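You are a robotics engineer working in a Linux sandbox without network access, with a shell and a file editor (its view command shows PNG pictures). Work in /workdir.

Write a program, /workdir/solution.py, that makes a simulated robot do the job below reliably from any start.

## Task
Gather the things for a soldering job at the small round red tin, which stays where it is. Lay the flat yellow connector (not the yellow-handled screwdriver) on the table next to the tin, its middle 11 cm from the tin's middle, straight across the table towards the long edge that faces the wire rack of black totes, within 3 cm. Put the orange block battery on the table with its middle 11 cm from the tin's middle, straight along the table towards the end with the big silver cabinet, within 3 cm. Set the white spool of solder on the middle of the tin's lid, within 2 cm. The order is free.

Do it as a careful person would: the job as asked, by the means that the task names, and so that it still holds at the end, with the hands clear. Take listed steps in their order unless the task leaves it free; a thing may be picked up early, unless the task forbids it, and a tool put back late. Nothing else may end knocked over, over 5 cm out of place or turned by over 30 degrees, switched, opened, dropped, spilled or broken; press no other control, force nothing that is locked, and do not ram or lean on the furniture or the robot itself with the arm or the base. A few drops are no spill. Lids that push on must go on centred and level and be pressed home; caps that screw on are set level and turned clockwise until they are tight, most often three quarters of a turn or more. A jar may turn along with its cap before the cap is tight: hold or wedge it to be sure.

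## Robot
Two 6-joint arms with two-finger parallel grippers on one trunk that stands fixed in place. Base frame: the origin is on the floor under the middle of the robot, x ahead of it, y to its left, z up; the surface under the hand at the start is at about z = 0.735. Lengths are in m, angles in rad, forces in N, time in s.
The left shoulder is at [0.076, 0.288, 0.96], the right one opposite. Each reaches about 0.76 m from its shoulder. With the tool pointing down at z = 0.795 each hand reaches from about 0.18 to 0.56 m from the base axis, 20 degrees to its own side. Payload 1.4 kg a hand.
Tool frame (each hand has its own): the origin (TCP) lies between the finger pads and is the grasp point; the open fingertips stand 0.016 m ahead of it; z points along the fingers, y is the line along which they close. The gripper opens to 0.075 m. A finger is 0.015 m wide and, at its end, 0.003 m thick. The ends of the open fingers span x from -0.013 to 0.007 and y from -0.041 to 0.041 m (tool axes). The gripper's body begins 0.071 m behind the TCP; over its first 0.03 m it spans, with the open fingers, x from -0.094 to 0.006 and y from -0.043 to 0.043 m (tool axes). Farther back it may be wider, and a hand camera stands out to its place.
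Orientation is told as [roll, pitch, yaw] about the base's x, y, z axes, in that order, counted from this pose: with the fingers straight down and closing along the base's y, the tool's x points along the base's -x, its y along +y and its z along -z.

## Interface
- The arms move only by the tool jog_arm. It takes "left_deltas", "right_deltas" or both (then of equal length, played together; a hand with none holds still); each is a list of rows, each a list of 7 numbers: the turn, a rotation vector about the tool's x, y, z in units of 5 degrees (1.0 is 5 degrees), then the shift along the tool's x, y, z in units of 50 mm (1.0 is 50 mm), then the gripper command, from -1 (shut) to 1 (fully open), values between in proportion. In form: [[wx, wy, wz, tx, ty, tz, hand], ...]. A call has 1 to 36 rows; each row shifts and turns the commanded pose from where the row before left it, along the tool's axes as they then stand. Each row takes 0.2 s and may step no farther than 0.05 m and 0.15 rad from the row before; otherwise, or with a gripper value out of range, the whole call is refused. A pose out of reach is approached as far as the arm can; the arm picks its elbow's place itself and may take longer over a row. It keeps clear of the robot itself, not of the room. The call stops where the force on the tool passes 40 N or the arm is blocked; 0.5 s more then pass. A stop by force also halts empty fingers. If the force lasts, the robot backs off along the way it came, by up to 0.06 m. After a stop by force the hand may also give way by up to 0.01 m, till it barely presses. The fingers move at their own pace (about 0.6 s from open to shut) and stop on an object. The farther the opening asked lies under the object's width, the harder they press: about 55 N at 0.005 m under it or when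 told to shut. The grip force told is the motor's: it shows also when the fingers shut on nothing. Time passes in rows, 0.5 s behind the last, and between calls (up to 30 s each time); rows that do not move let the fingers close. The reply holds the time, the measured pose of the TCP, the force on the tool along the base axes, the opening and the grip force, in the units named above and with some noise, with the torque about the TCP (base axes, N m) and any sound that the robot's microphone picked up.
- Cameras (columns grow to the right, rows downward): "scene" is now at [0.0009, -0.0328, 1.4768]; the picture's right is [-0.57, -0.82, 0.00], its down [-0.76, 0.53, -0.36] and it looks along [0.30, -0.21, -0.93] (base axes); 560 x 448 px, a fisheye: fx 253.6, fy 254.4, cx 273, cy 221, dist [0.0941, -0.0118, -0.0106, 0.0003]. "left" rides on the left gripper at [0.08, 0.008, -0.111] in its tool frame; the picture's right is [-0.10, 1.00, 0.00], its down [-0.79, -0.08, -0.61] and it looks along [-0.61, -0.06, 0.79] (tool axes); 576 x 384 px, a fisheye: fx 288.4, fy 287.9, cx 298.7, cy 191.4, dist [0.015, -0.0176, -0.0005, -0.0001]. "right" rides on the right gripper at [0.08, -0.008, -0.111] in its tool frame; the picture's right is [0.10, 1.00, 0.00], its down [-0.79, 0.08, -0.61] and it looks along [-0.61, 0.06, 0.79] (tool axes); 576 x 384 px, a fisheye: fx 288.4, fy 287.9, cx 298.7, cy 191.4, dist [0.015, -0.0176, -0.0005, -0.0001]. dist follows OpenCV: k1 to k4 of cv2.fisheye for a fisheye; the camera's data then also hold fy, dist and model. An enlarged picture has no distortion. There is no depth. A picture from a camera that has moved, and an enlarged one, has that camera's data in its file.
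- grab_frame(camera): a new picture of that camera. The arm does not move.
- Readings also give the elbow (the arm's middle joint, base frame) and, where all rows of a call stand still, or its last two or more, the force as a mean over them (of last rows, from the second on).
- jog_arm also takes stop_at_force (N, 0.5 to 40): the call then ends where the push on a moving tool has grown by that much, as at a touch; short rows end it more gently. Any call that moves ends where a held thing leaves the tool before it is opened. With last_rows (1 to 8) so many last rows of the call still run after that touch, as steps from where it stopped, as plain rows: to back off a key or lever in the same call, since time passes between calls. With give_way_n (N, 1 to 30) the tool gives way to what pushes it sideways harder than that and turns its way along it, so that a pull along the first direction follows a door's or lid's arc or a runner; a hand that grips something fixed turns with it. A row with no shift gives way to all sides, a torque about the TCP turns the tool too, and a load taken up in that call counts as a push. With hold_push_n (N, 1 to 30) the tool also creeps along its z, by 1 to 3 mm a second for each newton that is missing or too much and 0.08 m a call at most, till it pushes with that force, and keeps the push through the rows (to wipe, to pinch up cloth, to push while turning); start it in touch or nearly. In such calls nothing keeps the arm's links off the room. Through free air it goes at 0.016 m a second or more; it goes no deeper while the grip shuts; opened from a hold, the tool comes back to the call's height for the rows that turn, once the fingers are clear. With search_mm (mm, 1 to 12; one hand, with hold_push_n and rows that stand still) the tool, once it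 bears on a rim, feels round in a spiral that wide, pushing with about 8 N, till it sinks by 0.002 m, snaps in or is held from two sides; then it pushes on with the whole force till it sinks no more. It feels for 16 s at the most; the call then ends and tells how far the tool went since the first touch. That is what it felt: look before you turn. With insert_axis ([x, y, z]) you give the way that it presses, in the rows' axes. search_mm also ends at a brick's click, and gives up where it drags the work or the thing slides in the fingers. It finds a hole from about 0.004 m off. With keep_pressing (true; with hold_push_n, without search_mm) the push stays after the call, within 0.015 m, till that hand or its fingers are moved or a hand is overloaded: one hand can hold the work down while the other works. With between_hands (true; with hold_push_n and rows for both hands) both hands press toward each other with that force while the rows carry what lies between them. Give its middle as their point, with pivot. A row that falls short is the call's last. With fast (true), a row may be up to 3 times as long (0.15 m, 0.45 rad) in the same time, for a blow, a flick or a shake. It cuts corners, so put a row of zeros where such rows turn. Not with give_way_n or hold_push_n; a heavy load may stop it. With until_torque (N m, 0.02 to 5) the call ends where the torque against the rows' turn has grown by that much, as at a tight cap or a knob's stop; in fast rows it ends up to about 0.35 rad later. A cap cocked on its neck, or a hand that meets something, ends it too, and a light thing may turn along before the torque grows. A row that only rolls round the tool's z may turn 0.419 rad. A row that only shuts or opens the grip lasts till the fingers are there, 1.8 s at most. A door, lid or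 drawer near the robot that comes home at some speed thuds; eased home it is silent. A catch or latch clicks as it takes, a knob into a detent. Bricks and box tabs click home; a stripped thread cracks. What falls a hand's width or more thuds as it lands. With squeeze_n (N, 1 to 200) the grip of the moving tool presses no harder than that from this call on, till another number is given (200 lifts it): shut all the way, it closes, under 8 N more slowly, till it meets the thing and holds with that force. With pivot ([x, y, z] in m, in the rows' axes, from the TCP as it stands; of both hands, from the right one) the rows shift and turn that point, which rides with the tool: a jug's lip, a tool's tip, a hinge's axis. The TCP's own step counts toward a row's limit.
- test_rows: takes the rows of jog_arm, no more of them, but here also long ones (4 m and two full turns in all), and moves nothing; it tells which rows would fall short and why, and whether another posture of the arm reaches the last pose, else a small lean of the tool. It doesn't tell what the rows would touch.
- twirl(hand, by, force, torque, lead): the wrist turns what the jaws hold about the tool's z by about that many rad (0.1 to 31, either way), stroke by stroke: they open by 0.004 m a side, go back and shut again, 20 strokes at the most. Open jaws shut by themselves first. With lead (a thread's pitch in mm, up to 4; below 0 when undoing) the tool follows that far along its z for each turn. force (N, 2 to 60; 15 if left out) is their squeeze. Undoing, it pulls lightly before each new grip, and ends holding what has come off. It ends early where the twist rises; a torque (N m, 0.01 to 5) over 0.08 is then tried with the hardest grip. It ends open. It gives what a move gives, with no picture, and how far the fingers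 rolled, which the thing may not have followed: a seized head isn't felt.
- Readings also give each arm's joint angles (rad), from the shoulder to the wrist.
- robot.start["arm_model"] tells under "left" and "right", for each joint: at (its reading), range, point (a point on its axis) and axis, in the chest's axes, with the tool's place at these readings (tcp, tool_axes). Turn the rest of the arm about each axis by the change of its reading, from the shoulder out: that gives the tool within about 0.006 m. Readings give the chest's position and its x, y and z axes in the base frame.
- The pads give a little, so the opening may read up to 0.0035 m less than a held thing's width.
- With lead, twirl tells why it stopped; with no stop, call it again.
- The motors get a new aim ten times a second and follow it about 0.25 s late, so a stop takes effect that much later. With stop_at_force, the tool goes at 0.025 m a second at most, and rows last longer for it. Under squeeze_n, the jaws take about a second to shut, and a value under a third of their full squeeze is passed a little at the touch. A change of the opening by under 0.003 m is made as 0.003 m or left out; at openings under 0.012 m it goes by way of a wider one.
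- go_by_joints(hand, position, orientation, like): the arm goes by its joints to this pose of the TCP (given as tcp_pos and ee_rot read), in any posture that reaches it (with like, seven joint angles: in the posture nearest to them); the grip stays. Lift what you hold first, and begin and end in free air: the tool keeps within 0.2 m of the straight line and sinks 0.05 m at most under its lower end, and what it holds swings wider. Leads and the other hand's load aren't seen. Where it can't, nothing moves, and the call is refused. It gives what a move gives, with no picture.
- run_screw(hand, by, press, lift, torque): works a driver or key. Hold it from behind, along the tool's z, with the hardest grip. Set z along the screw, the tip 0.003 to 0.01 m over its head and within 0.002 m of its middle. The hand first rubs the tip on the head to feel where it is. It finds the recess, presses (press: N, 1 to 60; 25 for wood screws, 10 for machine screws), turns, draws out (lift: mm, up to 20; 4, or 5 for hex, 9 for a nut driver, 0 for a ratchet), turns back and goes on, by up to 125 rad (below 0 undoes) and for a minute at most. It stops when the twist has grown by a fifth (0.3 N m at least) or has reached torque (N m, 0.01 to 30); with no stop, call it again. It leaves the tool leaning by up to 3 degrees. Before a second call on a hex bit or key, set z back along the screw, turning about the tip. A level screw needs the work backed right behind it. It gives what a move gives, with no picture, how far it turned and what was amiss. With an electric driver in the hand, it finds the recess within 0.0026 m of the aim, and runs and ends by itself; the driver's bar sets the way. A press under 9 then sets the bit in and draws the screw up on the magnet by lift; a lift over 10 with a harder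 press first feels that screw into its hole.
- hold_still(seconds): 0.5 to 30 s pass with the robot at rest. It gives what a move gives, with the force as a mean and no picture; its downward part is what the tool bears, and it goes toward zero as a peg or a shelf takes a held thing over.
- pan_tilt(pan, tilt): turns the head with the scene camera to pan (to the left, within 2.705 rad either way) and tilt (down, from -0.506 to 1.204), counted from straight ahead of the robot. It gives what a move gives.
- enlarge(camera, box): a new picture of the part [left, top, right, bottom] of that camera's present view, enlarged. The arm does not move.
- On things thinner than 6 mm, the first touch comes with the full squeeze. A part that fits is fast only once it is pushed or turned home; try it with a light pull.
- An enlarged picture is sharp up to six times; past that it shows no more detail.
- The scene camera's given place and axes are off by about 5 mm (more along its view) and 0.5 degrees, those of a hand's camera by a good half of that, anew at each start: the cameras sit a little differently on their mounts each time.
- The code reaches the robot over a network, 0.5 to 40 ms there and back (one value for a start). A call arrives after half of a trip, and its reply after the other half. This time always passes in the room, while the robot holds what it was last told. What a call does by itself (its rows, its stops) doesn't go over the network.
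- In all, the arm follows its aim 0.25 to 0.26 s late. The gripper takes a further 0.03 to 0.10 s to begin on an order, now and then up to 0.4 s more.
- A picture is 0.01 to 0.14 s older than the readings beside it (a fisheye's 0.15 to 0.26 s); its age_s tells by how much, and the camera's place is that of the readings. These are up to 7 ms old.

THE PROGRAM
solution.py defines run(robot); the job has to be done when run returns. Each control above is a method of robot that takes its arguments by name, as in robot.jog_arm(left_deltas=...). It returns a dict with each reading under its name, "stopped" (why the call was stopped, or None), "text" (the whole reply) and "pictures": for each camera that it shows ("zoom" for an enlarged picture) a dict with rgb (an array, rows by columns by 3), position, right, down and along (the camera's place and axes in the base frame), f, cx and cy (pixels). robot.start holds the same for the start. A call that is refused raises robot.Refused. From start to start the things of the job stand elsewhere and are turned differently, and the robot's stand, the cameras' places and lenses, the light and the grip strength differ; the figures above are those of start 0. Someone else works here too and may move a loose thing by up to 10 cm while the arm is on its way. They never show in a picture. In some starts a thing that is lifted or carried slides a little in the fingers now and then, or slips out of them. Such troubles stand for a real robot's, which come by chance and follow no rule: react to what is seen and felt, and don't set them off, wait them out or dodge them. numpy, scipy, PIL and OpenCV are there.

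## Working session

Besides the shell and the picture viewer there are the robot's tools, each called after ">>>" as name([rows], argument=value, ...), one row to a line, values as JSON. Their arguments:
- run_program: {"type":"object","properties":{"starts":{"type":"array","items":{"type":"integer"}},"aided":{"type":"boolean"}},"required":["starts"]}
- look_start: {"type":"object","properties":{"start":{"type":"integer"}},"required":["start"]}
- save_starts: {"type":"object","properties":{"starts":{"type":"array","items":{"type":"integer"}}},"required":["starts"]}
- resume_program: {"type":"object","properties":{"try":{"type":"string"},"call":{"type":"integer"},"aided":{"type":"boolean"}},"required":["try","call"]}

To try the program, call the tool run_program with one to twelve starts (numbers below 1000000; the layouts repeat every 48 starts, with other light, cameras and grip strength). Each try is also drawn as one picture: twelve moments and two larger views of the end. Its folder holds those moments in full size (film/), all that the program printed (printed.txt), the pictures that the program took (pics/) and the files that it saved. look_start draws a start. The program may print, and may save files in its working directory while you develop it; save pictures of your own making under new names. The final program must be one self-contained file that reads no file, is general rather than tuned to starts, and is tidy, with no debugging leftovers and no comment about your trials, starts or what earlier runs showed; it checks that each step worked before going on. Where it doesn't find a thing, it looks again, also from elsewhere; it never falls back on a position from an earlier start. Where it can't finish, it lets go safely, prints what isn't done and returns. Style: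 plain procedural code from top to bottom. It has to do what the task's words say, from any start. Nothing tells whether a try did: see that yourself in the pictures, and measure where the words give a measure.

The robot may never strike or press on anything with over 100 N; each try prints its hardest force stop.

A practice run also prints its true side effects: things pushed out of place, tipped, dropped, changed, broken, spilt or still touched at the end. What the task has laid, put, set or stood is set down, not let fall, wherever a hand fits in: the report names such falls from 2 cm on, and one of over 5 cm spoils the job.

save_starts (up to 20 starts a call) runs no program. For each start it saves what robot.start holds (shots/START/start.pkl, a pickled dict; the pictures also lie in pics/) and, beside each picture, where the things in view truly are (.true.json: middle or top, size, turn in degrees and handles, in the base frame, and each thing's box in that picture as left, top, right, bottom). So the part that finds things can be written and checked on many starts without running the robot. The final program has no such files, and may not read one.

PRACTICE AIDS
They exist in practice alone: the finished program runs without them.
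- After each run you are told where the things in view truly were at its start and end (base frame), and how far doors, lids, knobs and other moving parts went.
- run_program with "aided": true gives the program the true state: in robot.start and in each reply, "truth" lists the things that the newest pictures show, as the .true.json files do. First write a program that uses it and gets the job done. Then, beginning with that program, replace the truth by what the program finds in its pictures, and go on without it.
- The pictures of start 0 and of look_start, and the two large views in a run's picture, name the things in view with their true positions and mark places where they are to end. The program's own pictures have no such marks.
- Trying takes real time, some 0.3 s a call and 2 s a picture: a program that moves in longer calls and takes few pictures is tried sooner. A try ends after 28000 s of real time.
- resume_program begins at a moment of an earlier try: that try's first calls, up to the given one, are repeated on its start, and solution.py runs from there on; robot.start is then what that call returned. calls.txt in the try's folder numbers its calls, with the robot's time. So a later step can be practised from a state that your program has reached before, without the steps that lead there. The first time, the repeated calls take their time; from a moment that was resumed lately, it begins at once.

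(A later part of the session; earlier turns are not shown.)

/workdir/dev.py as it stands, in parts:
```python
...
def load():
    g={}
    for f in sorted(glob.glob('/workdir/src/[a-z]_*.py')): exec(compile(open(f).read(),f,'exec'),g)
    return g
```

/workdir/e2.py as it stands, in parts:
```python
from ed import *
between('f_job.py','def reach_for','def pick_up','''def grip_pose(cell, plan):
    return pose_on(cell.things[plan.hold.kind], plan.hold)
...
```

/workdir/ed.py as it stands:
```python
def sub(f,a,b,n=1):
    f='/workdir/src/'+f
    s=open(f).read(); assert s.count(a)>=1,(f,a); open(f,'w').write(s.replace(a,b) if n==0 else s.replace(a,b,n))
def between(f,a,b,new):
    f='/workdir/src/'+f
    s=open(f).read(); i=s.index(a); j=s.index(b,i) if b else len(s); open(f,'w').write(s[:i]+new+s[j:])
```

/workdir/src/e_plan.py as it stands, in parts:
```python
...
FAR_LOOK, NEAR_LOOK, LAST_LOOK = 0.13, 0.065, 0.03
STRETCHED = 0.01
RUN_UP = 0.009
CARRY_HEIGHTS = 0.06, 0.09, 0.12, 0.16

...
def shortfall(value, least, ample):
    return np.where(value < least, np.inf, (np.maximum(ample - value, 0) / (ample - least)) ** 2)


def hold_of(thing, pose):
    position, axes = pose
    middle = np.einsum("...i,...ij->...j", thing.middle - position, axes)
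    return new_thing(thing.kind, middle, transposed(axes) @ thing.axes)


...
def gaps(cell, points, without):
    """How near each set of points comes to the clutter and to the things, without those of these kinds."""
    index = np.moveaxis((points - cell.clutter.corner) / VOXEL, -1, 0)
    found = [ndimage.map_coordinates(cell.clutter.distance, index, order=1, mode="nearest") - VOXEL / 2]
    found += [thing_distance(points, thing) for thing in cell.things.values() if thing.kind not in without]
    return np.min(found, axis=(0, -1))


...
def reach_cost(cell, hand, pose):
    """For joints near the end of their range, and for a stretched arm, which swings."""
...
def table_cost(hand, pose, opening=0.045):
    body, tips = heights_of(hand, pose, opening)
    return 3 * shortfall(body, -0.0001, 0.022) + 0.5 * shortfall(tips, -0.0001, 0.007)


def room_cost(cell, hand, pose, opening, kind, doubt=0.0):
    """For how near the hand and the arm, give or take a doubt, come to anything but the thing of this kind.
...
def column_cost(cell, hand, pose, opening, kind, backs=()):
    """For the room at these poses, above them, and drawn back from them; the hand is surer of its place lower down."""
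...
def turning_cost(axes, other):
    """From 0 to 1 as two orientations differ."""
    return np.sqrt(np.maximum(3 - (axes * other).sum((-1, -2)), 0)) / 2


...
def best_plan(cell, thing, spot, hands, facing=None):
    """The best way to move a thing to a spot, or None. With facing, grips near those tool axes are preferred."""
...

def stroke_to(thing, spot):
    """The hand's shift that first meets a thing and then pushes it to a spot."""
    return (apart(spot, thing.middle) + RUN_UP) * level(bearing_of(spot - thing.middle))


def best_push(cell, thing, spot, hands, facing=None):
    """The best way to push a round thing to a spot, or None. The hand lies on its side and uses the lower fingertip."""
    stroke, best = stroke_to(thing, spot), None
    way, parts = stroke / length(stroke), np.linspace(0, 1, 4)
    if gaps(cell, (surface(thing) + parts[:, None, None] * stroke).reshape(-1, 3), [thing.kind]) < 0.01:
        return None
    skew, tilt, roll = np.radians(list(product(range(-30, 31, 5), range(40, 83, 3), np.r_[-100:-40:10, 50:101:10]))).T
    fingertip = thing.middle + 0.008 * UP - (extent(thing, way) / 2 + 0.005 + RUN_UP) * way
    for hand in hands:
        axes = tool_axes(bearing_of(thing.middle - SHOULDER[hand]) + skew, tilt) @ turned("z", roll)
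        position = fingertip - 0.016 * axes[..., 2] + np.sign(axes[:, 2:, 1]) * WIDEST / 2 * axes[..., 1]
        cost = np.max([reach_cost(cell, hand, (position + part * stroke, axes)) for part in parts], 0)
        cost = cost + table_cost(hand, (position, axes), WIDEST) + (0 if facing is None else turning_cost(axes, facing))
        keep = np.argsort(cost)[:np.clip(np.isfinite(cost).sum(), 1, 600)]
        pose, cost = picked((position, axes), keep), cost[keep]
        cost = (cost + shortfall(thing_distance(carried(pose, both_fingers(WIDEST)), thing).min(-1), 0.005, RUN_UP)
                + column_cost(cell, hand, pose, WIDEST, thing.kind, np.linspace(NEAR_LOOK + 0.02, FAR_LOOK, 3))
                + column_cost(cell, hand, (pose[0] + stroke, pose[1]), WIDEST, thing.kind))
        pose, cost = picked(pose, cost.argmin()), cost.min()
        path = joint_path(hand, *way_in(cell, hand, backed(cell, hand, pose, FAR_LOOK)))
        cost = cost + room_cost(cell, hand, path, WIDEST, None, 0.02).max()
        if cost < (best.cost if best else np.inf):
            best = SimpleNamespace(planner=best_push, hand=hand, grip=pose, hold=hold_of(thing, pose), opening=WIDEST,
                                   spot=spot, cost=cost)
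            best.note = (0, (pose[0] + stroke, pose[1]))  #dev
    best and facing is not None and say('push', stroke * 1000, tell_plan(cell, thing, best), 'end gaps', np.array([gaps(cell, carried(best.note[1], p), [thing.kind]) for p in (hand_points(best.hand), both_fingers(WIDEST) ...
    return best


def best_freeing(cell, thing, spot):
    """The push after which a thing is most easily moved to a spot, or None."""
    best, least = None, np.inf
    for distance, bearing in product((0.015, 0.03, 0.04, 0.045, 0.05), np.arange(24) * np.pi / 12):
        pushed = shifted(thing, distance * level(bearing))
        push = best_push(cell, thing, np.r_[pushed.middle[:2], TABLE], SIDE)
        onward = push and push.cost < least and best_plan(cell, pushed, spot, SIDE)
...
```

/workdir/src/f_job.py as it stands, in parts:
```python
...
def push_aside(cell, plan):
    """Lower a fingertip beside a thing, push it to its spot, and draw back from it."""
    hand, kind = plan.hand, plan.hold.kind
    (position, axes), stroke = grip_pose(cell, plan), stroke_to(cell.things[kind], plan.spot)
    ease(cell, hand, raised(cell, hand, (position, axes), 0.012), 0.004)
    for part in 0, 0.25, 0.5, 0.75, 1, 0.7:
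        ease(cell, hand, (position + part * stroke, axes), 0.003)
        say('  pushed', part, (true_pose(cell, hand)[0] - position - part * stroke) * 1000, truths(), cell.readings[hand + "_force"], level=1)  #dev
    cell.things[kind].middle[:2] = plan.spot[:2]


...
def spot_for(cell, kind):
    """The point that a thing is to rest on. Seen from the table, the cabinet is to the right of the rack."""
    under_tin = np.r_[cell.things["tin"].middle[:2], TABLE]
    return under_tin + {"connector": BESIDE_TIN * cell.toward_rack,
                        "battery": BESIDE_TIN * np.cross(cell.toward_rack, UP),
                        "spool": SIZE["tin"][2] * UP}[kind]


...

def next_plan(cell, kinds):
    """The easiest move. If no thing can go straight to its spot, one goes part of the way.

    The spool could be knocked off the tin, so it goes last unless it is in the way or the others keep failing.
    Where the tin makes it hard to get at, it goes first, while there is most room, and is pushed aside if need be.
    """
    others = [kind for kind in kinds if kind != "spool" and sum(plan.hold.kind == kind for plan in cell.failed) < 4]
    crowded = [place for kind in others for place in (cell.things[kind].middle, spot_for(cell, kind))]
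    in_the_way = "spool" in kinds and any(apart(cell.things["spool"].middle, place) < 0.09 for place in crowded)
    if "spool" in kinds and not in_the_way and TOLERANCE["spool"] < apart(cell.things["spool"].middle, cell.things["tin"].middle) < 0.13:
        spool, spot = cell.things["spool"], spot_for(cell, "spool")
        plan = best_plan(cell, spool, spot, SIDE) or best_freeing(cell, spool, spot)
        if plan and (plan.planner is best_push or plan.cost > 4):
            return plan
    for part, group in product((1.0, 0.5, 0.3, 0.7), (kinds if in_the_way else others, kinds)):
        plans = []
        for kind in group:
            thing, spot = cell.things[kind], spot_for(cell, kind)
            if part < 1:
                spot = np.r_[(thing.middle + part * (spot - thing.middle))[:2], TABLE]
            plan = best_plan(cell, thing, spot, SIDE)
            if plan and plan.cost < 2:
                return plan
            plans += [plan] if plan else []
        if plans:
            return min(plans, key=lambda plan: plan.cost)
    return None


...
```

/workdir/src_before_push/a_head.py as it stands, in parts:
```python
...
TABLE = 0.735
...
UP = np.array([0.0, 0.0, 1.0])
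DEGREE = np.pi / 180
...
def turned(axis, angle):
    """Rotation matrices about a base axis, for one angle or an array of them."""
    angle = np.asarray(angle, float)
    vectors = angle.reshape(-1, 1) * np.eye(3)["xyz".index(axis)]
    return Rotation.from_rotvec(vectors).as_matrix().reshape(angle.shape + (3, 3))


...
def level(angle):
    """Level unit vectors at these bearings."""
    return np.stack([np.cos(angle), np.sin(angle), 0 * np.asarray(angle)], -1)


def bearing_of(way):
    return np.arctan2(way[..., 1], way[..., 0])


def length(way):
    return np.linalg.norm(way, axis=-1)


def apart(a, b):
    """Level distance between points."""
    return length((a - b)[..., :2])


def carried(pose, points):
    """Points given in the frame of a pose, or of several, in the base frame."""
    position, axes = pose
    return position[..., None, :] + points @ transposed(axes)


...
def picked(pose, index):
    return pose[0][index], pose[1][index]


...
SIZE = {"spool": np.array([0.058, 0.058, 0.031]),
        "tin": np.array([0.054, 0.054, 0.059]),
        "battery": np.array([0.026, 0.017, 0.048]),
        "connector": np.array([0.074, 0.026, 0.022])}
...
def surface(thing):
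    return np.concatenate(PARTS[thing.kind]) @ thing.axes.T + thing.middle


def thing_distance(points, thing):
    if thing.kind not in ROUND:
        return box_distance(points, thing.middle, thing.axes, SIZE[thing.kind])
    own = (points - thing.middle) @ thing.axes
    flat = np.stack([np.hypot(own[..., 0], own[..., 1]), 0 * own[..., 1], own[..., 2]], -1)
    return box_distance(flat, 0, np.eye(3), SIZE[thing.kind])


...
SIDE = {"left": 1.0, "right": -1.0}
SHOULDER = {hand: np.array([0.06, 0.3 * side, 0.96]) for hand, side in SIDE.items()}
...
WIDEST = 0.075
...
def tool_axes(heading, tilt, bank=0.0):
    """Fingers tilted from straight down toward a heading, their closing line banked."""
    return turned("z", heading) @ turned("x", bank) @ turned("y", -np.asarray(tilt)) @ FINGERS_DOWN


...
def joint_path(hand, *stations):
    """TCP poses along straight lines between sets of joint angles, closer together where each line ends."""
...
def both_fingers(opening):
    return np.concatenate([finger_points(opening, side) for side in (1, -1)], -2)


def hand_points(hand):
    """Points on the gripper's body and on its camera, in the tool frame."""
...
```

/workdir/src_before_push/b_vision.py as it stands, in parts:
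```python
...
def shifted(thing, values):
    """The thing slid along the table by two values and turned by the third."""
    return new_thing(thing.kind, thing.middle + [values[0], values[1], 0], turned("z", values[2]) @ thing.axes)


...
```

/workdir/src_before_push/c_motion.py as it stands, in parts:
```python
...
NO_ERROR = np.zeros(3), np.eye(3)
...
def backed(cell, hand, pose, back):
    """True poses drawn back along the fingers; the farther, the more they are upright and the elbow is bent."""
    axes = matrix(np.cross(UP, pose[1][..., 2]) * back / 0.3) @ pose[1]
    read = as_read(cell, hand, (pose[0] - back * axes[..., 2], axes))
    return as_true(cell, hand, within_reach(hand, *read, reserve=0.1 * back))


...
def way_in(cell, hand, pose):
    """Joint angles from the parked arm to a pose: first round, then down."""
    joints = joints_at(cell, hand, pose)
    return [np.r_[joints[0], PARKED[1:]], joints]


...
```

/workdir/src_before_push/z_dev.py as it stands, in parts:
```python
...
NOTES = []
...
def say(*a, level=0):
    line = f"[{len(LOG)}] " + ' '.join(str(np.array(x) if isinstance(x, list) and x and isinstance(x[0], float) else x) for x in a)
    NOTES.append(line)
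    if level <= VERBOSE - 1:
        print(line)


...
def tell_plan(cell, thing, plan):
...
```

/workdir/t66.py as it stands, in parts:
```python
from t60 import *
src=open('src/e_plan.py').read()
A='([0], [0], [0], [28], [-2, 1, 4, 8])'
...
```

```bash
cd /workdir && python - <<'E'
from ed import *
between('e_plan.py','def stroke_to(',None,'''def stroke_to(thing, spot):
    """The hand's shift that first meets a thing and then pushes it to a spot."""
    return (apart(spot, thing.middle) + RUN_UP) * level(bearing_of(spot - thing.middle))


def best_push(cell, thing, spot, hands, facing=None):
    """The best way to push a round thing to a spot, or None. The hand lies on its side and uses the lower fingertip."""
    stroke, best = stroke_to(thing, spot), None
    shifts = np.linspace(0, 1, 4)[:, None] * stroke
    if gaps(cell, surface(thing) + shifts[:, None], [thing.kind]).min() < 0.01:
        return None
    skew, tilt, roll = np.radians(list(product(range(-30, 31, 5), range(40, 83, 3), np.r_[-100:-40:10, 50:101:10]))).T
    fingertip = thing.middle + 0.008 * UP - (SIZE[thing.kind][0] / 2 + RUN_UP) * stroke / length(stroke)
    for hand in hands:
        axes = tool_axes(bearing_of(thing.middle - SHOULDER[hand]) + skew, tilt) @ turned("z", roll)
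        position = fingertip - 0.016 * axes[..., 2] + np.sign(axes[:, 2:, 1]) * WIDEST / 2 * axes[..., 1]
        cost = np.max([reach_cost(cell, hand, (position + shift, axes)) for shift in shifts], 0)
        cost = cost + table_cost(hand, (position, axes), WIDEST) + (0 if facing is None else turning_cost(axes, facing))
        keep = np.argsort(cost)[:np.clip(np.isfinite(cost).sum(), 1, 600)]
        pose, cost = picked((position, axes), keep), cost[keep]
        cost = cost + shortfall(thing_distance(carried(pose, both_fingers(WIDEST)), thing).min(-1), 0.005, 0.009)
        cost = cost + column_cost(cell, hand, pose, WIDEST, thing.kind, np.linspace(NEAR_LOOK + 0.02, FAR_LOOK, 3))
        cost = cost + np.max([room_cost(cell, hand, (pose[0] + shift, pose[1]), WIDEST, thing.kind)
                              for shift in shifts], 0)
        pose, cost = picked(pose, cost.argmin()), cost.min()
        path = joint_path(hand, *way_in(cell, hand, backed(cell, hand, pose, FAR_LOOK)))
        cost = cost + room_cost(cell, hand, path, WIDEST, None, 0.02).max()
        if cost < (best.cost if best else np.inf):
            best = SimpleNamespace(planner=best_push, hand=hand, grip=pose, hold=hold_of(thing, pose), opening=WIDEST,
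                                   spot=spot, cost=cost)
            best.note = (0, (pose[0] + stroke, pose[1]))  #dev
    best and facing is not None and say('push', stroke * 1000, np.array([gaps(cell, carried(best.note[1], p), [thing.kind]) for p in (hand_points(best.hand), both_fingers(WIDEST))]) * 1000, tell_plan(cell, thing, best))  #dev
    return best


def best_freeing(cell, thing, spot, cost):
    """The push that brings the cost of moving a thing to a spot farthest below this one, or None."""
    best = None
    for distance, bearing in product(np.linspace(0.01, 0.05, 9), np.arange(24) * np.pi / 12):
        pushed = shifted(thing, distance * level(bearing))
        push = best_push(cell, thing, np.r_[pushed.middle[:2], TABLE], SIDE)
        onward = push and best_plan(cell, pushed, spot, SIDE)
        if onward and onward.cost + push.cost / 2 < cost:
            best, cost = push, onward.cost + push.cost / 2
    say('freeing', cost, best and best.cost, best and (best.spot - thing.middle) * 1000)  #dev
    return best
''')
sub('e_plan.py','RUN_UP = 0.009\n','RUN_UP = 0.015\n')
sub('f_job.py','for part in 0, 0.25, 0.5, 0.75, 1, 0.7:','for part in 0, 0.25, 0.5, 0.75, 1, 0:')
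between('f_job.py','def next_plan(cell, kinds):','    for part, group in product((1.0, 0.5','''def urgent_spool_plan(cell):
    """A move for the spool if the tin makes it hard to get at, or None. Without a fair grip, it is pushed aside."""
    spool, spot = cell.things["spool"], spot_for(cell, "spool")
    if not SIZE["tin"][0] < apart(spool.middle, spot) < 0.13:
        return None
    plan = best_plan(cell, spool, spot, SIDE)
    cost = plan.cost if plan else np.inf
    if cost > 14:
        return best_freeing(cell, spool, spot, cost) or plan
    return plan if cost > 4 else None


def next_plan(cell, kinds):
    """The easiest move. If no thing can go straight to its spot, one goes part of the way.

    The spool could be knocked off the tin, so it goes last, unless it is in
    the way, the others keep failing, or they could shut it in.
    """
    others = [kind for kind in kinds if kind != "spool" and sum(plan.hold.kind == kind for plan in cell.failed) < 4]
    crowded = [place for kind in others for place in (cell.things[kind].middle, spot_for(cell, kind))]
    in_the_way = "spool" in kinds and any(apart(cell.things["spool"].middle, place) < 0.09 for place in crowded)
    urgent = "spool" in kinds and not in_the_way and urgent_spool_plan(cell)
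    if urgent:
        return urgent
''')
E
cat > t104.py <<'E'
import dev, numpy as np, pickle, glob, time
from types import SimpleNamespace
G=dev.load(); globals().update(G)
d=pickle.load(open('runs/035_start132/cell.pkl','rb'))
cell=SimpleNamespace(**d)
cell.error={h:NO_ERROR for h in SIDE}; cell.usual_error=dict(cell.error); cell.failed=[]
cell.things['tin'].middle[:2]=[.64,0]
thing=cell.things['spool']
for xy,c in (([.727,.005],np.inf),([.724,.038],14)):
    thing.middle[:2]=xy
    t=time.time()
    p=best_freeing(cell,thing,spot_for(cell,'spool'),c); print(time.time()-t, NOTES[-1])
    p and best_push(cell,thing,p.spot,[p.hand],p.grip[1]); print(NOTES[-1])
E
python t104.py
```

```text
275.4795377254486 [0] freeing 10.985092579500513 7.826611657519562 [  0.   45.  -15.5]
[0] push [ 0. 60.  0.] [6.1 7.2] right cost 7.8 (place 0.0) [720.4 -44.4 798.4] head -50 tilt 0 bank 79 pad [  0.3 -48.2  46.5] open 75 gaps [47.8 53.5 32.7] spare 20 -> [720.4  15.6 798.4] head -50 tilt 0 bank 79
257.3421754837036 [0] freeing 10.435262224659164 6.06664210239881 [  0.   10.  -15.5]
[0] push [ 0. 25.  0.] [ 5.6 10.4] right cost 6.1 (place 0.0) [713.2  -7.  797.8] head -5 tilt 42 bank 75 pad [ -3.8 -43.1  46.7] open 75 gaps [23.2 28.8 31.8] spare 15 -> [713.2  18.  797.8] head -5 tilt 42 bank 75
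```

```bash
cd /workdir && python - <<'E'
from ed import *
between('e_plan.py','def best_freeing(',None,'''def best_freeing(cell, thing, spot, cost):
    """The push across its way that brings the cost of moving a thing to a spot farthest below this one, or None."""
    best = None
    for distance, side, angle in product((0.05, 0.045, 0.04, 0.03, 0.02, 0.01), (1, -1), (75, 90, 105, 120)):
        pushed = shifted(thing, distance * level(bearing_of(spot - thing.middle) + side * angle * DEGREE))
        onward = best_plan(cell, pushed, spot, SIDE)
        push = onward and onward.cost < cost and best_push(cell, thing, np.r_[pushed.middle[:2], TABLE], SIDE)
        if push and onward.cost + push.cost / 2 < cost:
            best, cost = push, onward.cost + push.cost / 2
    say('freeing', cost, best and best.cost, best and (best.spot - thing.middle) * 1000)  #dev
    return best
''')
E
python t104.py; python build.py dev
```

```text
26.70812153816223 [0] freeing 10.317720286543903 7.851549585035384 [ -2.6  44.9 -15.5]
[0] push [-3.4 59.9  0. ] [5.4 6.7] right cost 7.9 (place 0.0) [722.9 -44.4 798.4] head -50 tilt 0 bank 79 pad [  2.8 -48.1  46.5] open 75 gaps [45.7 55.  32.7] spare 18 -> [719.5  15.5 798.4] head -50 tilt 0 bank 79
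54.6203351020813 [0] freeing 10.889270334830467 6.329227114063486 [ -1.6   9.9 -15.5]
[0] push [-4.1 24.7  0. ] [ 7.9 12.1] right cost 6.1 (place 0.0) [720.3  -6.4 797.8] head -5 tilt 42 bank 75 pad [  3.3 -42.7  46.7] open 75 gaps [26.7 33.1 31.8] spare 8 -> [716.3  18.3 797.8] head -5 tilt 42 bank 75
1927 lines
```

>>> run_program(starts=[36,84,132,180,228,276,324,372], aided=true)

```text
start 36: the program ran to its end; ended at 616 s after 349 calls; force stops 0; side effects: none; picture: runs/074_start36/film.png
truly, at the start (base frame, m): thermocouple connector middle [0.312, -0.072, 0.746], turned 76.0 degrees; work table top [0.46, 0.1, 0.735], turned 90.0 degrees; block battery middle [0.593, -0.176, 0.759], turned 103.0 degrees; solder spool middle [0.727, 0.005, 0.75], turned -162.0 degrees; flux tin lid middle [0.64, 0.0, 0.788], turned 90.0 degrees; usb plug middle [0.392, -0.211, 0.738], turned 100.0 degrees; power adapter middle [0.445, -0.152, 0.749], turned -120.0 degrees; screwdriver middle [0.411, 0.302, 0.747], turned 20.0 degrees; stepper motor middle [0.42, -0.045, 0.764], turned 100.0 degrees; motor connector middle [0.525, 0.214, 0.745], turned 90.0 degrees; data plug middle [0.524, -0.335, 0.739], turned 90.0 degrees; flux tin middle [0.64, 0.0, 0.763], turned 90.0 degrees; carton lid middle [0.426, 0.452, 0.77], turned to -0.0 degrees (shut 0.0, open 150.0); small carton middle [0.412, 0.452, 0.753], turned 90.0 degrees; usb cable middle [0.59, -0.425, 0.737]; rubber grommet middle [0.671, -0.375, 0.738], turned 90.0 degrees
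truly, at the end (base frame, m): thermocouple connector middle [0.537, -0.005, 0.746], turned 171.0 degrees; work table top [0.46, 0.1, 0.735], turned 90.0 degrees; block battery middle [0.64, 0.11, 0.759], turned 116.0 degrees; solder spool middle [0.643, 0.001, 0.81], turned -159.0 degrees; flux tin lid middle [0.639, 0.001, 0.788], turned 90.0 degrees
truly, parts that move: carton lid turns from 0 (shut) to 150 (open) degrees: -0 at the start, -0 to -0 on the way, -0 at the end; laptop lid turns from 0 (shut) to 135 (open) degrees: 107 at the start, 107 to 107 on the way, 107 at the end
Setback: there is no room to grip the spool.
Setback: there is no room to grip the spool.
Setback: there is no room to grip the spool.
The connector, the battery and the spool are in place.

start 84: the program ran to its end; ended at 457 s after 272 calls; force stops 0; side effects: none; picture: runs/074_start84/film.png
truly, at the start (base frame, m): thermocouple connector middle [0.312, -0.072, 0.746], turned 76.0 degrees; work table top [0.46, 0.1, 0.735], turned 90.0 degrees; block battery middle [0.593, -0.176, 0.759], turned 103.0 degrees; solder spool middle [0.727, 0.005, 0.75], turned -162.0 degrees; flux tin lid middle [0.64, 0.0, 0.788], turned 90.0 degrees; usb plug middle [0.392, -0.211, 0.738], turned 100.0 degrees; power adapter middle [0.445, -0.152, 0.749], turned -120.0 degrees; stepper motor middle [0.42, -0.045, 0.764], turned 100.0 degrees; data plug middle [0.524, -0.335, 0.739], turned 90.0 degrees; screwdriver middle [0.411, 0.302, 0.747], turned 20.0 degrees; motor connector middle [0.525, 0.214, 0.745], turned 90.0 degrees; flux tin middle [0.64, 0.0, 0.763], turned 90.0 degrees; usb cable middle [0.59, -0.425, 0.737]; rubber grommet middle [0.671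, -0.375, 0.738], turned 90.0 degrees; laptop middle [0.487, -0.558, 0.744], turned 87.0 degrees
truly, at the end (base frame, m): thermocouple connector middle [0.53, -0.003, 0.746], turned 90.0 degrees; work table top [0.46, 0.1, 0.735], turned 90.0 degrees; block battery middle [0.642, 0.113, 0.759], turned 108.0 degrees; solder spool middle [0.641, -0.005, 0.81], turned -165.0 degrees; flux tin lid middle [0.639, -0.001, 0.788], turned 89.0 degrees
truly, parts that move: carton lid turns from 0 (shut) to 150 (open) degrees: -0 at the start, -0 to -0 on the way, -0 at the end; laptop lid turns from 0 (shut) to 135 (open) degrees: 107 at the start, 107 to 107 on the way, 107 at the end
The connector, the battery and the spool are in place.

start 132: the program ran to its end; ended at 1010 s after 451 calls; force stops 0; side effects: none; picture: runs/074_start132/film.png
truly, at the start (base frame, m): thermocouple connector middle [0.312, -0.072, 0.746], turned 76.0 degrees; work table top [0.46, 0.1, 0.735], turned 90.0 degrees; block battery middle [0.593, -0.176, 0.759], turned 103.0 degrees; solder spool middle [0.727, 0.005, 0.75], turned -162.0 degrees; flux tin lid middle [0.64, 0.0, 0.788], turned 90.0 degrees; usb plug middle [0.392, -0.211, 0.738], turned 100.0 degrees; power adapter middle [0.445, -0.152, 0.749], turned -120.0 degrees; stepper motor middle [0.42, -0.045, 0.764], turned 100.0 degrees; screwdriver middle [0.411, 0.302, 0.747], turned 20.0 degrees; motor connector middle [0.525, 0.214, 0.745], turned 90.0 degrees; data plug middle [0.524, -0.335, 0.739], turned 90.0 degrees
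truly, at the end (base frame, m): thermocouple connector middle [0.312, -0.072, 0.746], turned 76.0 degrees; work table top [0.46, 0.1, 0.735], turned 90.0 degrees; block battery middle [0.593, -0.176, 0.759], turned 103.0 degrees; solder spool middle [0.727, 0.04, 0.75], turned -172.0 degrees; flux tin lid middle [0.64, 0.0, 0.788], turned 89.0 degrees
truly, parts that move: laptop lid turns from 0 (shut) to 135 (open) degrees: 107 at the start, 107 to 107 on the way, 107 at the end
Setback: there is no room to grip the spool.
Setback: there is no room to grip the spool.
Setback: there is no room to grip the spool.
Setback: there is no room to grip the spool.
Setback: there is no room to grip the spool.
Setback: there is no room to grip the spool.
Setback: there is no room to grip the spool.
Setback: there is no room to grip the spool.
Setback: there is no room to grip the spool.
Setback: there is no room to grip the spool.
Setback: there is no room to grip the spool.
Setback: there is no room to grip the spool.
Setback: there is no room to grip the spool.
Setback: there is no room to grip the spool.
Setback: there is no room to grip the spool.
Not done: connector, battery, spool.

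start 180: the program ran to its end; ended at 986 s after 426 calls; force stops 0; side effects: none; picture: runs/074_start180/film.png
truly, at the start (base frame, m): thermocouple connector middle [0.312, -0.072, 0.746], turned 76.0 degrees; work table top [0.46, 0.1, 0.735], turned 90.0 degrees; block battery middle [0.593, -0.176, 0.759], turned 103.0 degrees; solder spool middle [0.727, 0.005, 0.75], turned -162.0 degrees; flux tin lid middle [0.64, 0.0, 0.788], turned 90.0 degrees; usb plug middle [0.392, -0.211, 0.738], turned 100.0 degrees; power adapter middle [0.445, -0.152, 0.749], turned -120.0 degrees; stepper motor middle [0.42, -0.045, 0.764], turned 100.0 degrees; screwdriver middle [0.411, 0.302, 0.747], turned 20.0 degrees; motor connector middle [0.525, 0.214, 0.745], turned 90.0 degrees; data plug middle [0.524, -0.335, 0.739], turned 90.0 degrees
truly, at the end (base frame, m): thermocouple connector middle [0.312, -0.072, 0.746], turned 76.0 degrees; work table top [0.46, 0.1, 0.735], turned 90.0 degrees; block battery middle [0.593, -0.176, 0.759], turned 103.0 degrees; solder spool middle [0.727, 0.005, 0.75], turned -162.0 degrees; flux tin lid middle [0.64, 0.0, 0.788], turned 90.0 degrees
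Setback: there is no room to grip the spool.
Setback: there is no room to grip the spool.
Setback: there is no room to grip the spool.
Setback: there is no room to grip the spool.
Setback: there is no room to grip the spool.
Setback: there is no room to grip the spool.
Setback: there is no room to grip the spool.
Setback: there is no room to grip the spool.
Setback: there is no room to grip the spool.
Setback: there is no room to grip the spool.
Setback: there is no room to grip the spool.
Setback: there is no room to grip the spool.
Setback: there is no room to grip the spool.
Setback: there is no room to grip the spool.
Setback: there is no room to grip the spool.
Setback: there is no room to grip the spool.
Not done: connector, battery, spool.

start 228: the program ran to its end; ended at 490 s after 293 calls; force stops 0; side effects: none; picture: runs/074_start228/film.png
truly, at the start (base frame, m): thermocouple connector middle [0.312, -0.072, 0.746], turned 76.0 degrees; work table top [0.46, 0.1, 0.735], turned 90.0 degrees; block battery middle [0.593, -0.176, 0.759], turned 103.0 degrees; solder spool middle [0.727, 0.005, 0.75], turned -162.0 degrees; flux tin lid middle [0.64, 0.0, 0.788], turned 90.0 degrees; stepper motor middle [0.42, -0.045, 0.764], turned 100.0 degrees; screwdriver middle [0.411, 0.303, 0.747], turned 20.0 degrees; power adapter middle [0.445, -0.152, 0.749], turned -120.0 degrees; usb plug middle [0.392, -0.21, 0.738], turned 100.0 degrees; motor connector middle [0.525, 0.214, 0.745], turned 90.0 degrees; carton lid middle [0.426, 0.452, 0.77], turned to -0.0 degrees (shut 0.0, open 150.0); data plug middle [0.524, -0.335, 0.739], turned 90.0 degrees; small carton middle [0.412, 0.452, 0.753], turned 90.0 degrees; flux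 tin middle [0.64, 0.0, 0.763], turned 90.0 degrees
truly, at the end (base frame, m): thermocouple connector middle [0.524, 0.002, 0.746], turned 72.0 degrees; work table top [0.46, 0.1, 0.735], turned 90.0 degrees; block battery middle [0.64, 0.112, 0.759], turned 109.0 degrees; solder spool middle [0.641, -0.001, 0.81], turned -169.0 degrees; flux tin lid middle [0.637, 0.004, 0.788], turned 89.0 degrees
truly, parts that move: carton lid turns from 0 (shut) to 150 (open) degrees: -0 at the start, -0 to -0 on the way, -0 at the end; laptop lid turns from 0 (shut) to 135 (open) degrees: 107 at the start, 107 to 107 on the way, 107 at the end
Setback: there is no room to grip the spool.
The connector, the battery and the spool are in place.

start 276: the program ran to its end; ended at 455 s after 277 calls; force stops 0; side effects: none; picture: runs/074_start276/film.png
truly, at the start (base frame, m): thermocouple connector middle [0.312, -0.072, 0.746], turned 76.0 degrees; work table top [0.46, 0.1, 0.735], turned 90.0 degrees; block battery middle [0.593, -0.176, 0.759], turned 103.0 degrees; solder spool middle [0.727, 0.005, 0.75], turned -162.0 degrees; flux tin lid middle [0.64, 0.0, 0.788], turned 90.0 degrees; screwdriver middle [0.411, 0.302, 0.747], turned 20.0 degrees; stepper motor middle [0.42, -0.045, 0.764], turned 100.0 degrees; power adapter middle [0.445, -0.152, 0.749], turned -120.0 degrees; usb plug middle [0.392, -0.211, 0.738], turned 100.0 degrees; motor connector middle [0.525, 0.214, 0.745], turned 90.0 degrees; carton lid middle [0.426, 0.452, 0.77], turned to -0.0 degrees (shut 0.0, open 150.0); small carton middle [0.412, 0.452, 0.753], turned 90.0 degrees; flux tin middle [0.64, 0.0, 0.763], turned 90.0 degrees; data plug middle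 [0.524, -0.335, 0.739], turned 90.0 degrees; motor cable middle [0.47, 0.565, 0.813]; motor cable middle [0.481, 0.562, 0.798]
truly, at the end (base frame, m): thermocouple connector middle [0.529, -0.001, 0.746], turned 60.0 degrees; work table top [0.46, 0.1, 0.735], turned 90.0 degrees; block battery middle [0.647, 0.11, 0.759], turned 109.0 degrees; solder spool middle [0.64, -0.01, 0.81], turned -173.0 degrees; flux tin lid middle [0.639, -0.002, 0.788], turned 90.0 degrees
truly, parts that move: carton lid turns from 0 (shut) to 150 (open) degrees: -0 at the start, -0 to -0 on the way, -0 at the end; laptop lid turns from 0 (shut) to 135 (open) degrees: 107 at the start, 107 to 107 on the way, 107 at the end
The connector, the battery and the spool are in place.

start 324: the program ran to its end; ended at 992 s after 428 calls; force stops 0; side effects: none; picture: runs/074_start324/film.png
truly, at the start (base frame, m): thermocouple connector middle [0.312, -0.072, 0.746], turned 76.0 degrees; work table top [0.46, 0.1, 0.735], turned 90.0 degrees; block battery middle [0.593, -0.176, 0.759], turned 103.0 degrees; solder spool middle [0.727, 0.005, 0.75], turned -162.0 degrees; flux tin lid middle [0.64, 0.0, 0.788], turned 90.0 degrees; power adapter middle [0.445, -0.152, 0.749], turned -120.0 degrees; usb plug middle [0.392, -0.211, 0.738], turned 100.0 degrees; stepper motor middle [0.42, -0.045, 0.764], turned 100.0 degrees; data plug middle [0.524, -0.335, 0.739], turned 90.0 degrees; screwdriver middle [0.411, 0.302, 0.747], turned 20.0 degrees; flux tin middle [0.64, 0.0, 0.763], turned 90.0 degrees; motor connector middle [0.525, 0.214, 0.745], turned 90.0 degrees; usb cable middle [0.59, -0.425, 0.737]
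truly, at the end (base frame, m): thermocouple connector middle [0.312, -0.072, 0.746], turned 76.0 degrees; work table top [0.46, 0.1, 0.735], turned 90.0 degrees; block battery middle [0.593, -0.176, 0.759], turned 103.0 degrees; solder spool middle [0.727, 0.005, 0.75], turned -162.0 degrees; flux tin lid middle [0.64, 0.0, 0.788], turned 90.0 degrees
Setback: there is no room to grip the spool.
Setback: there is no room to grip the spool.
Setback: there is no room to grip the spool.
Setback: there is no room to grip the spool.
Setback: there is no room to grip the spool.
Setback: there is no room to grip the spool.
Setback: there is no room to grip the spool.
Setback: there is no room to grip the spool.
Setback: there is no room to grip the spool.
Setback: there is no room to grip the spool.
Setback: there is no room to grip the spool.
Setback: there is no room to grip the spool.
Setback: there is no room to grip the spool.
Setback: there is no room to grip the spool.
Setback: there is no room to grip the spool.
Setback: there is no room to grip the spool.
Not done: connector, battery, spool.

start 372: the program ran to its end; ended at 968 s after 427 calls; force stops 0; side effects: none; picture: runs/074_start372/film.png
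truly, at the start (base frame, m): thermocouple connector middle [0.312, -0.072, 0.746], turned 76.0 degrees; work table top [0.46, 0.1, 0.735], turned 90.0 degrees; block battery middle [0.593, -0.176, 0.759], turned 103.0 degrees; solder spool middle [0.727, 0.005, 0.75], turned -162.0 degrees; flux tin lid middle [0.64, 0.0, 0.788], turned 90.0 degrees; usb plug middle [0.392, -0.211, 0.738], turned 100.0 degrees; power adapter middle [0.445, -0.152, 0.749], turned -120.0 degrees; stepper motor middle [0.42, -0.045, 0.764], turned 100.0 degrees; screwdriver middle [0.411, 0.302, 0.747], turned 20.0 degrees; data plug middle [0.524, -0.335, 0.739], turned 90.0 degrees; motor connector middle [0.525, 0.214, 0.745], turned 90.0 degrees; flux tin middle [0.64, 0.0, 0.763], turned 90.0 degrees
truly, at the end (base frame, m): thermocouple connector middle [0.312, -0.072, 0.746], turned 76.0 degrees; work table top [0.46, 0.1, 0.735], turned 90.0 degrees; block battery middle [0.593, -0.176, 0.759], turned 103.0 degrees; solder spool middle [0.727, 0.005, 0.75], turned -162.0 degrees; flux tin lid middle [0.64, 0.0, 0.788], turned 90.0 degrees
Setback: there is no room to grip the spool.
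Setback: there is no room to grip the spool.
Setback: there is no room to grip the spool.
Setback: there is no room to grip the spool.
Setback: there is no room to grip the spool.
Setback: there is no room to grip the spool.
Setback: there is no room to grip the spool.
Setback: there is no room to grip the spool.
Setback: there is no room to grip the spool.
Setback: there is no room to grip the spool.
Setback: there is no room to grip the spool.
Setback: there is no room to grip the spool.
Setback: there is no room to grip the spool.
Setback: there is no room to grip the spool.
Setback: there is no room to grip the spool.
Setback: there is no room to grip the spool.
Not done: connector, battery, spool.
```

```bash
cd /workdir && for s in 36 84 132 180 228 276 324 372; do echo "=== $s"; grep "freeing\|pushed 1\|push \|SETB\|lowered\|  grip\|  error\|find scene spool" runs/074_start$s/notes.txt | cut -c1-190 | head -13 ; done
```

```text
=== 36
[25] find scene spool [720.8  11.  750.5] yaw -1  err [-6.2  6. ] trueyaw -162.0 0.98
[41] freeing 8.955954504476889 6.103369431596791 [ -2.7  44.9 -15.5]
[44]   error [-11.3   1.9   4.1] [-0.5 -5.1  2.3]
[44] SETBACK there is no room to grip the spool
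[51] find scene spool [720.4  10.7 750.5] yaw 1  err [-6.6  5.7] trueyaw -162.0 0.94
[66] freeing 9.164388521929748 6.19850992436249 [ -2.6  44.9 -15.5]
[69]   error [-12.4   2.1   4.6] [-0.8 -5.2  2.3]
[69] SETBACK there is no room to grip the spool
[76] find scene spool [720.4  10.7 750.5] yaw 4  err [-6.6  5.7] trueyaw -162.0 0.96
[91] freeing 9.185627613879626 6.156347364185045 [ -2.6  44.9 -15.5]
[94]   error [-13.5   1.2   5.2] [-0.8 -5.2  2.3]
[94] SETBACK there is no room to grip the spool
[101] find scene spool [720.9  10.9 750.5] yaw -4  err [-6.1  5.9] trueyaw -162.0 0.96
=== 84
[24] find scene spool [736.6  -0.5 750.5] yaw -2  err [ 9.6 -5.5] trueyaw -162.0 1.0
[40] freeing 14.773256171992957 6.928260165873161 [ -2.6  39.9 -15.5]
[43]   error [-1.  -3.7  5.2] [-0.3 -5.  -0.4]
[43] push [-4.3 53.2  0. ] [0.4 4. ] right cost 18.2 (place 0.0) [728.2 -43.4 797.3] head -4 tilt 51 bank 77 pad [  0.7 -43.8  46.5] open 75 gaps [35.6 50.6 27.3] spare 12 -> [723.8   9.9 79
[46]   error [-1.  -4.1  5.4] [-0.6 -5.3 -0.5]
[49]   error [-4.7 -6.1  9.8] [-0.8 -5.3 -0.8]
[53]   error [-5.2 -5.9 10.5] [-1.3 -5.7 -0.6]
[59]   pushed 1 [-0.8  0.   1. ] spoo [725.  40. 750.] -164.0 conn [312. -72. 746.] 76.0 [-1.  -1.   1.1]
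[71] find scene spool [734.6  35.1 750.5] yaw 1  err [ 9.6 -4.9] trueyaw -164.0 1.0
[86] freeing 14.993896882917062 None None
[90]   error [ 2.5 -0.5 -4.8] [-0.1  0.4  1.8]
[94]   error [ 4.5  0.  -5.8] [-0.3  0.8  2.4]
[99]   error [ 6.5 -1.4 -5.3] [0.8 1.8 1.6]
=== 132
[26] find scene spool [735.7 -11.  750.5] yaw 1  err [  8.7 -16. ] trueyaw -162.0 1.0
[42] freeing 15.87928645400692 5.175204882091426 [ -2.   40.  -15.5]
[45]   error [ -0.7 -14.3   4.5] [-0.8 -4.3 -1.7]
[45] SETBACK there is no room to grip the spool
[52] find scene spool [735.8 -10.9 750.5] yaw 3  err [  8.8 -15.9] trueyaw -162.0 1.0
[67] freeing 15.774793671845874 5.246047566259403 [ -2.1  39.9 -15.5]
[70]   error [ -0.3 -12.1   4.4] [-0.8 -4.2 -2.5]
[70] push [-4.9 51.3  0. ] [0.3 3.9] right cost 17.6 (place 0.0) [728.8 -51.5 797.3] head -5 tilt 51 bank 77 pad [ -3.4 -43.5  46.5] open 75 gaps [34.4 49.4 27.3] spare 11 -> [723.9  -0.3 79
[73]   error [ -0.2 -13.2   3.5] [-0.7 -5.1 -2.2]
[76]   error [ -0.9 -17.1   7.7] [-0.9 -4.7 -2.7]
[80]   error [ -1.3 -16.3   7.9] [-1.3 -5.5 -2.7]
[87]   pushed 1 [ 0.1  0.3 -0.9] spoo [727.  40. 750.] -172.0 conn [312. -72. 746.] 76.0 [ 4.2 -0.1 -1.5]
[99] find scene spool [735.9  24.2 750.5] yaw -2  err [  8.9 -15.8] trueyaw -172.0 1.0
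=== 180
[24] find scene spool [726.4  -0.6 750.5] yaw 2  err [-0.6 -5.6] trueyaw -162.0 0.98
[39] freeing 10.460002339220098 7.2415865285970344 [ -2.4  44.9 -15.5]
[42]   error [-11.4  -4.1   1.9] [-0.8 -5.5  1.7]
[42] SETBACK there is no room to grip the spool
[49] find scene spool [726.4  -0.4 750.5] yaw 2  err [-0.6 -5.4] trueyaw -162.0 0.96
[64] freeing 10.405802366699886 7.178968452112442 [ -2.4  44.9 -15.5]
[67]   error [-12.2  -4.6   1.8] [-0.9 -5.6  1.4]
[67] SETBACK there is no room to grip the spool
[74] find scene spool [726.4  -0.5 750.5] yaw 0  err [-0.6 -5.5] trueyaw -162.0 0.97
[89] freeing 10.47567519121964 7.145112858078834 [ -2.4  44.9 -15.5]
[92]   error [-12.1  -4.7   2.1] [-0.9 -5.5  1.6]
[92] SETBACK there is no room to grip the spool
[99] find scene spool [726.4  -0.5 750.5] yaw 4  err [-0.6 -5.5] trueyaw -162.0 0.97
=== 228
[27] find scene spool [723.3   8.7 750.5] yaw -1  err [-3.7  3.7] trueyaw -162.0 0.97
[42] freeing 9.316853083991743 5.955033753561521 [ -2.2  44.9 -15.5]
[45]   error [-10.    0.9   3. ] [-0.7 -5.7  1.5]
[45] SETBACK there is no room to grip the spool
[52] find scene spool [722.8   8.5 750.5] yaw 0  err [-4.2  3.5] trueyaw -162.0 0.99
[67] freeing 9.334073048667303 5.90748185481945 [ -2.1  44.9 -15.5]
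[70]   error [-9.5  1.1  3.5] [-0.9 -5.6  1.9]
[70] push [-6.1 59.4  0. ] [0.6 1.7] right cost 17.6 (place 0.0) [721.  -40.9 797.9] head -55 tilt 0 bank 82 pad [  3.5 -49.2  46.4] open 75 gaps [37.2 53.8 28.2] spare 13 -> [714.9  18.5 79
[73]   error [-13.8   0.9   8.2] [-1.  -5.6  1.7]
[77]   error [-14.    0.5   8.9] [-0.9 -5.3  1.7]
[84]   pushed 1 [1.8 0.  1.6] spoo [726.  47. 750.] -169.0 conn [312. -72. 746.] 76.0 [ 4.2  0.6 -0.5]
[96] find scene spool [723.1  50.2 750.5] yaw -2  err [-2.9  3.2] trueyaw -169.0 0.99
[115]   error [-6.4  8.2 -8. ] [0.3 0.3 0.2]
=== 276
[24] find scene spool [736.5   4.  750.5] yaw 1  err [ 9.5 -1. ] trueyaw -162.0 1.0
[39] freeing 15.336470457071536 8.509037229898482 [ -2.2  39.9 -15.5]
[42]   error [-1.9 -0.4  0.9] [-0.7 -4.9  0.1]
[42] push [-3.5 55.4  0. ] [0.7 4.4] right cost 17.0 (place 0.0) [727.1 -41.  797.3] head -4 tilt 51 bank 77 pad [ -2.3 -43.8  46.5] open 75 gaps [38.5 52.3 27.3] spare 14 -> [723.6  14.4 79
[45]   error [-3.  -2.3  5.8] [-1.  -4.9 -0.2]
[50]   error [-3.1 -2.3  5.8] [-1.1 -5.2 -0.1]
[57]   pushed 1 [ 0.  -0.8  0.9] spoo [726.  40. 750.] -168.0 conn [312. -72. 746.] 76.0 [-6.4 -3.5  3.4]
[69] find scene spool [735.8  39.1 750.5] yaw 1  err [ 9.8 -0.9] trueyaw -168.0 1.0
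[84] freeing 15.776437353509605 None None
[88]   error [ 7.7  6.1 -9.9] [-0.1  0.5  1.6]
[92]   error [10.2  5.4 -9.7] [-0.2  0.7  2.3]
[99]   error [12.   1.8 -9.5] [0.5 1.6 1. ]
[108]   lowered [ 0.6 -0.1  1.8] height 0.0 spare 20.615700759602063 [-2.7  0.7  2.4]
=== 324
[26] find scene spool [726.6  11.  750.5] yaw -1  err [-0.4  6. ] trueyaw -162.0 0.96
[41] freeing 10.528330921049236 8.792380922694006 [ -2.8  44.9 -15.5]
[44]   error [-7.8  4.  -1.7] [-0.9 -5.1  1.7]
[44] SETBACK there is no room to grip the spool
[51] find scene spool [727.   11.  750.5] yaw 3  err [-0.  6.] trueyaw -162.0 0.95
[66] freeing 10.492236061334832 8.751333494799146 [ -2.8  44.9 -15.5]
[69]   error [-6.9  1.6 -1.4] [-0.9 -5.1  2. ]
[69] SETBACK there is no room to grip the spool
[76] find scene spool [727.   11.  750.5] yaw -1  err [0. 6.] trueyaw -162.0 0.97
[91] freeing 10.452747239264884 8.757678221491547 [ -2.8  44.9 -15.5]
[94]   error [-8.5  2.9 -1.5] [-0.9 -5.1  1.3]
[94] SETBACK there is no room to grip the spool
[101] find scene spool [727.1  11.  750.5] yaw 3  err [0.1 6. ] trueyaw -162.0 0.99
=== 372
[25] find scene spool [730.6   5.3 750.5] yaw -1  err [3.6 0.3] trueyaw -162.0 1.0
[40] freeing 12.581375240899181 9.336984987446105 [ -2.6  44.9 -15.5]
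[43]   error [-5.6 -4.8  1.5] [-0.5 -5.2  0.6]
[43] SETBACK there is no room to grip the spool
[50] find scene spool [730.9   5.3 750.5] yaw 0  err [3.9 0.3] trueyaw -162.0 1.0
[65] freeing 12.696821713564667 9.37437473896727 [ -2.6  44.9 -15.5]
[68]   error [-6.1 -4.9  1.9] [-0.6 -5.3  0.3]
[68] SETBACK there is no room to grip the spool
[75] find scene spool [730.8   5.4 750.5] yaw -2  err [3.8 0.4] trueyaw -162.0 1.0
[90] freeing 12.67929751191431 9.346195360450384 [ -2.6  44.9 -15.5]
[93]   error [-6.  -4.   2.1] [-0.7 -5.3  0.7]
[93] SETBACK there is no room to grip the spool
[100] find scene spool [731.    5.5 750.5] yaw -1  err [4.  0.5] trueyaw -162.0 1.0
```

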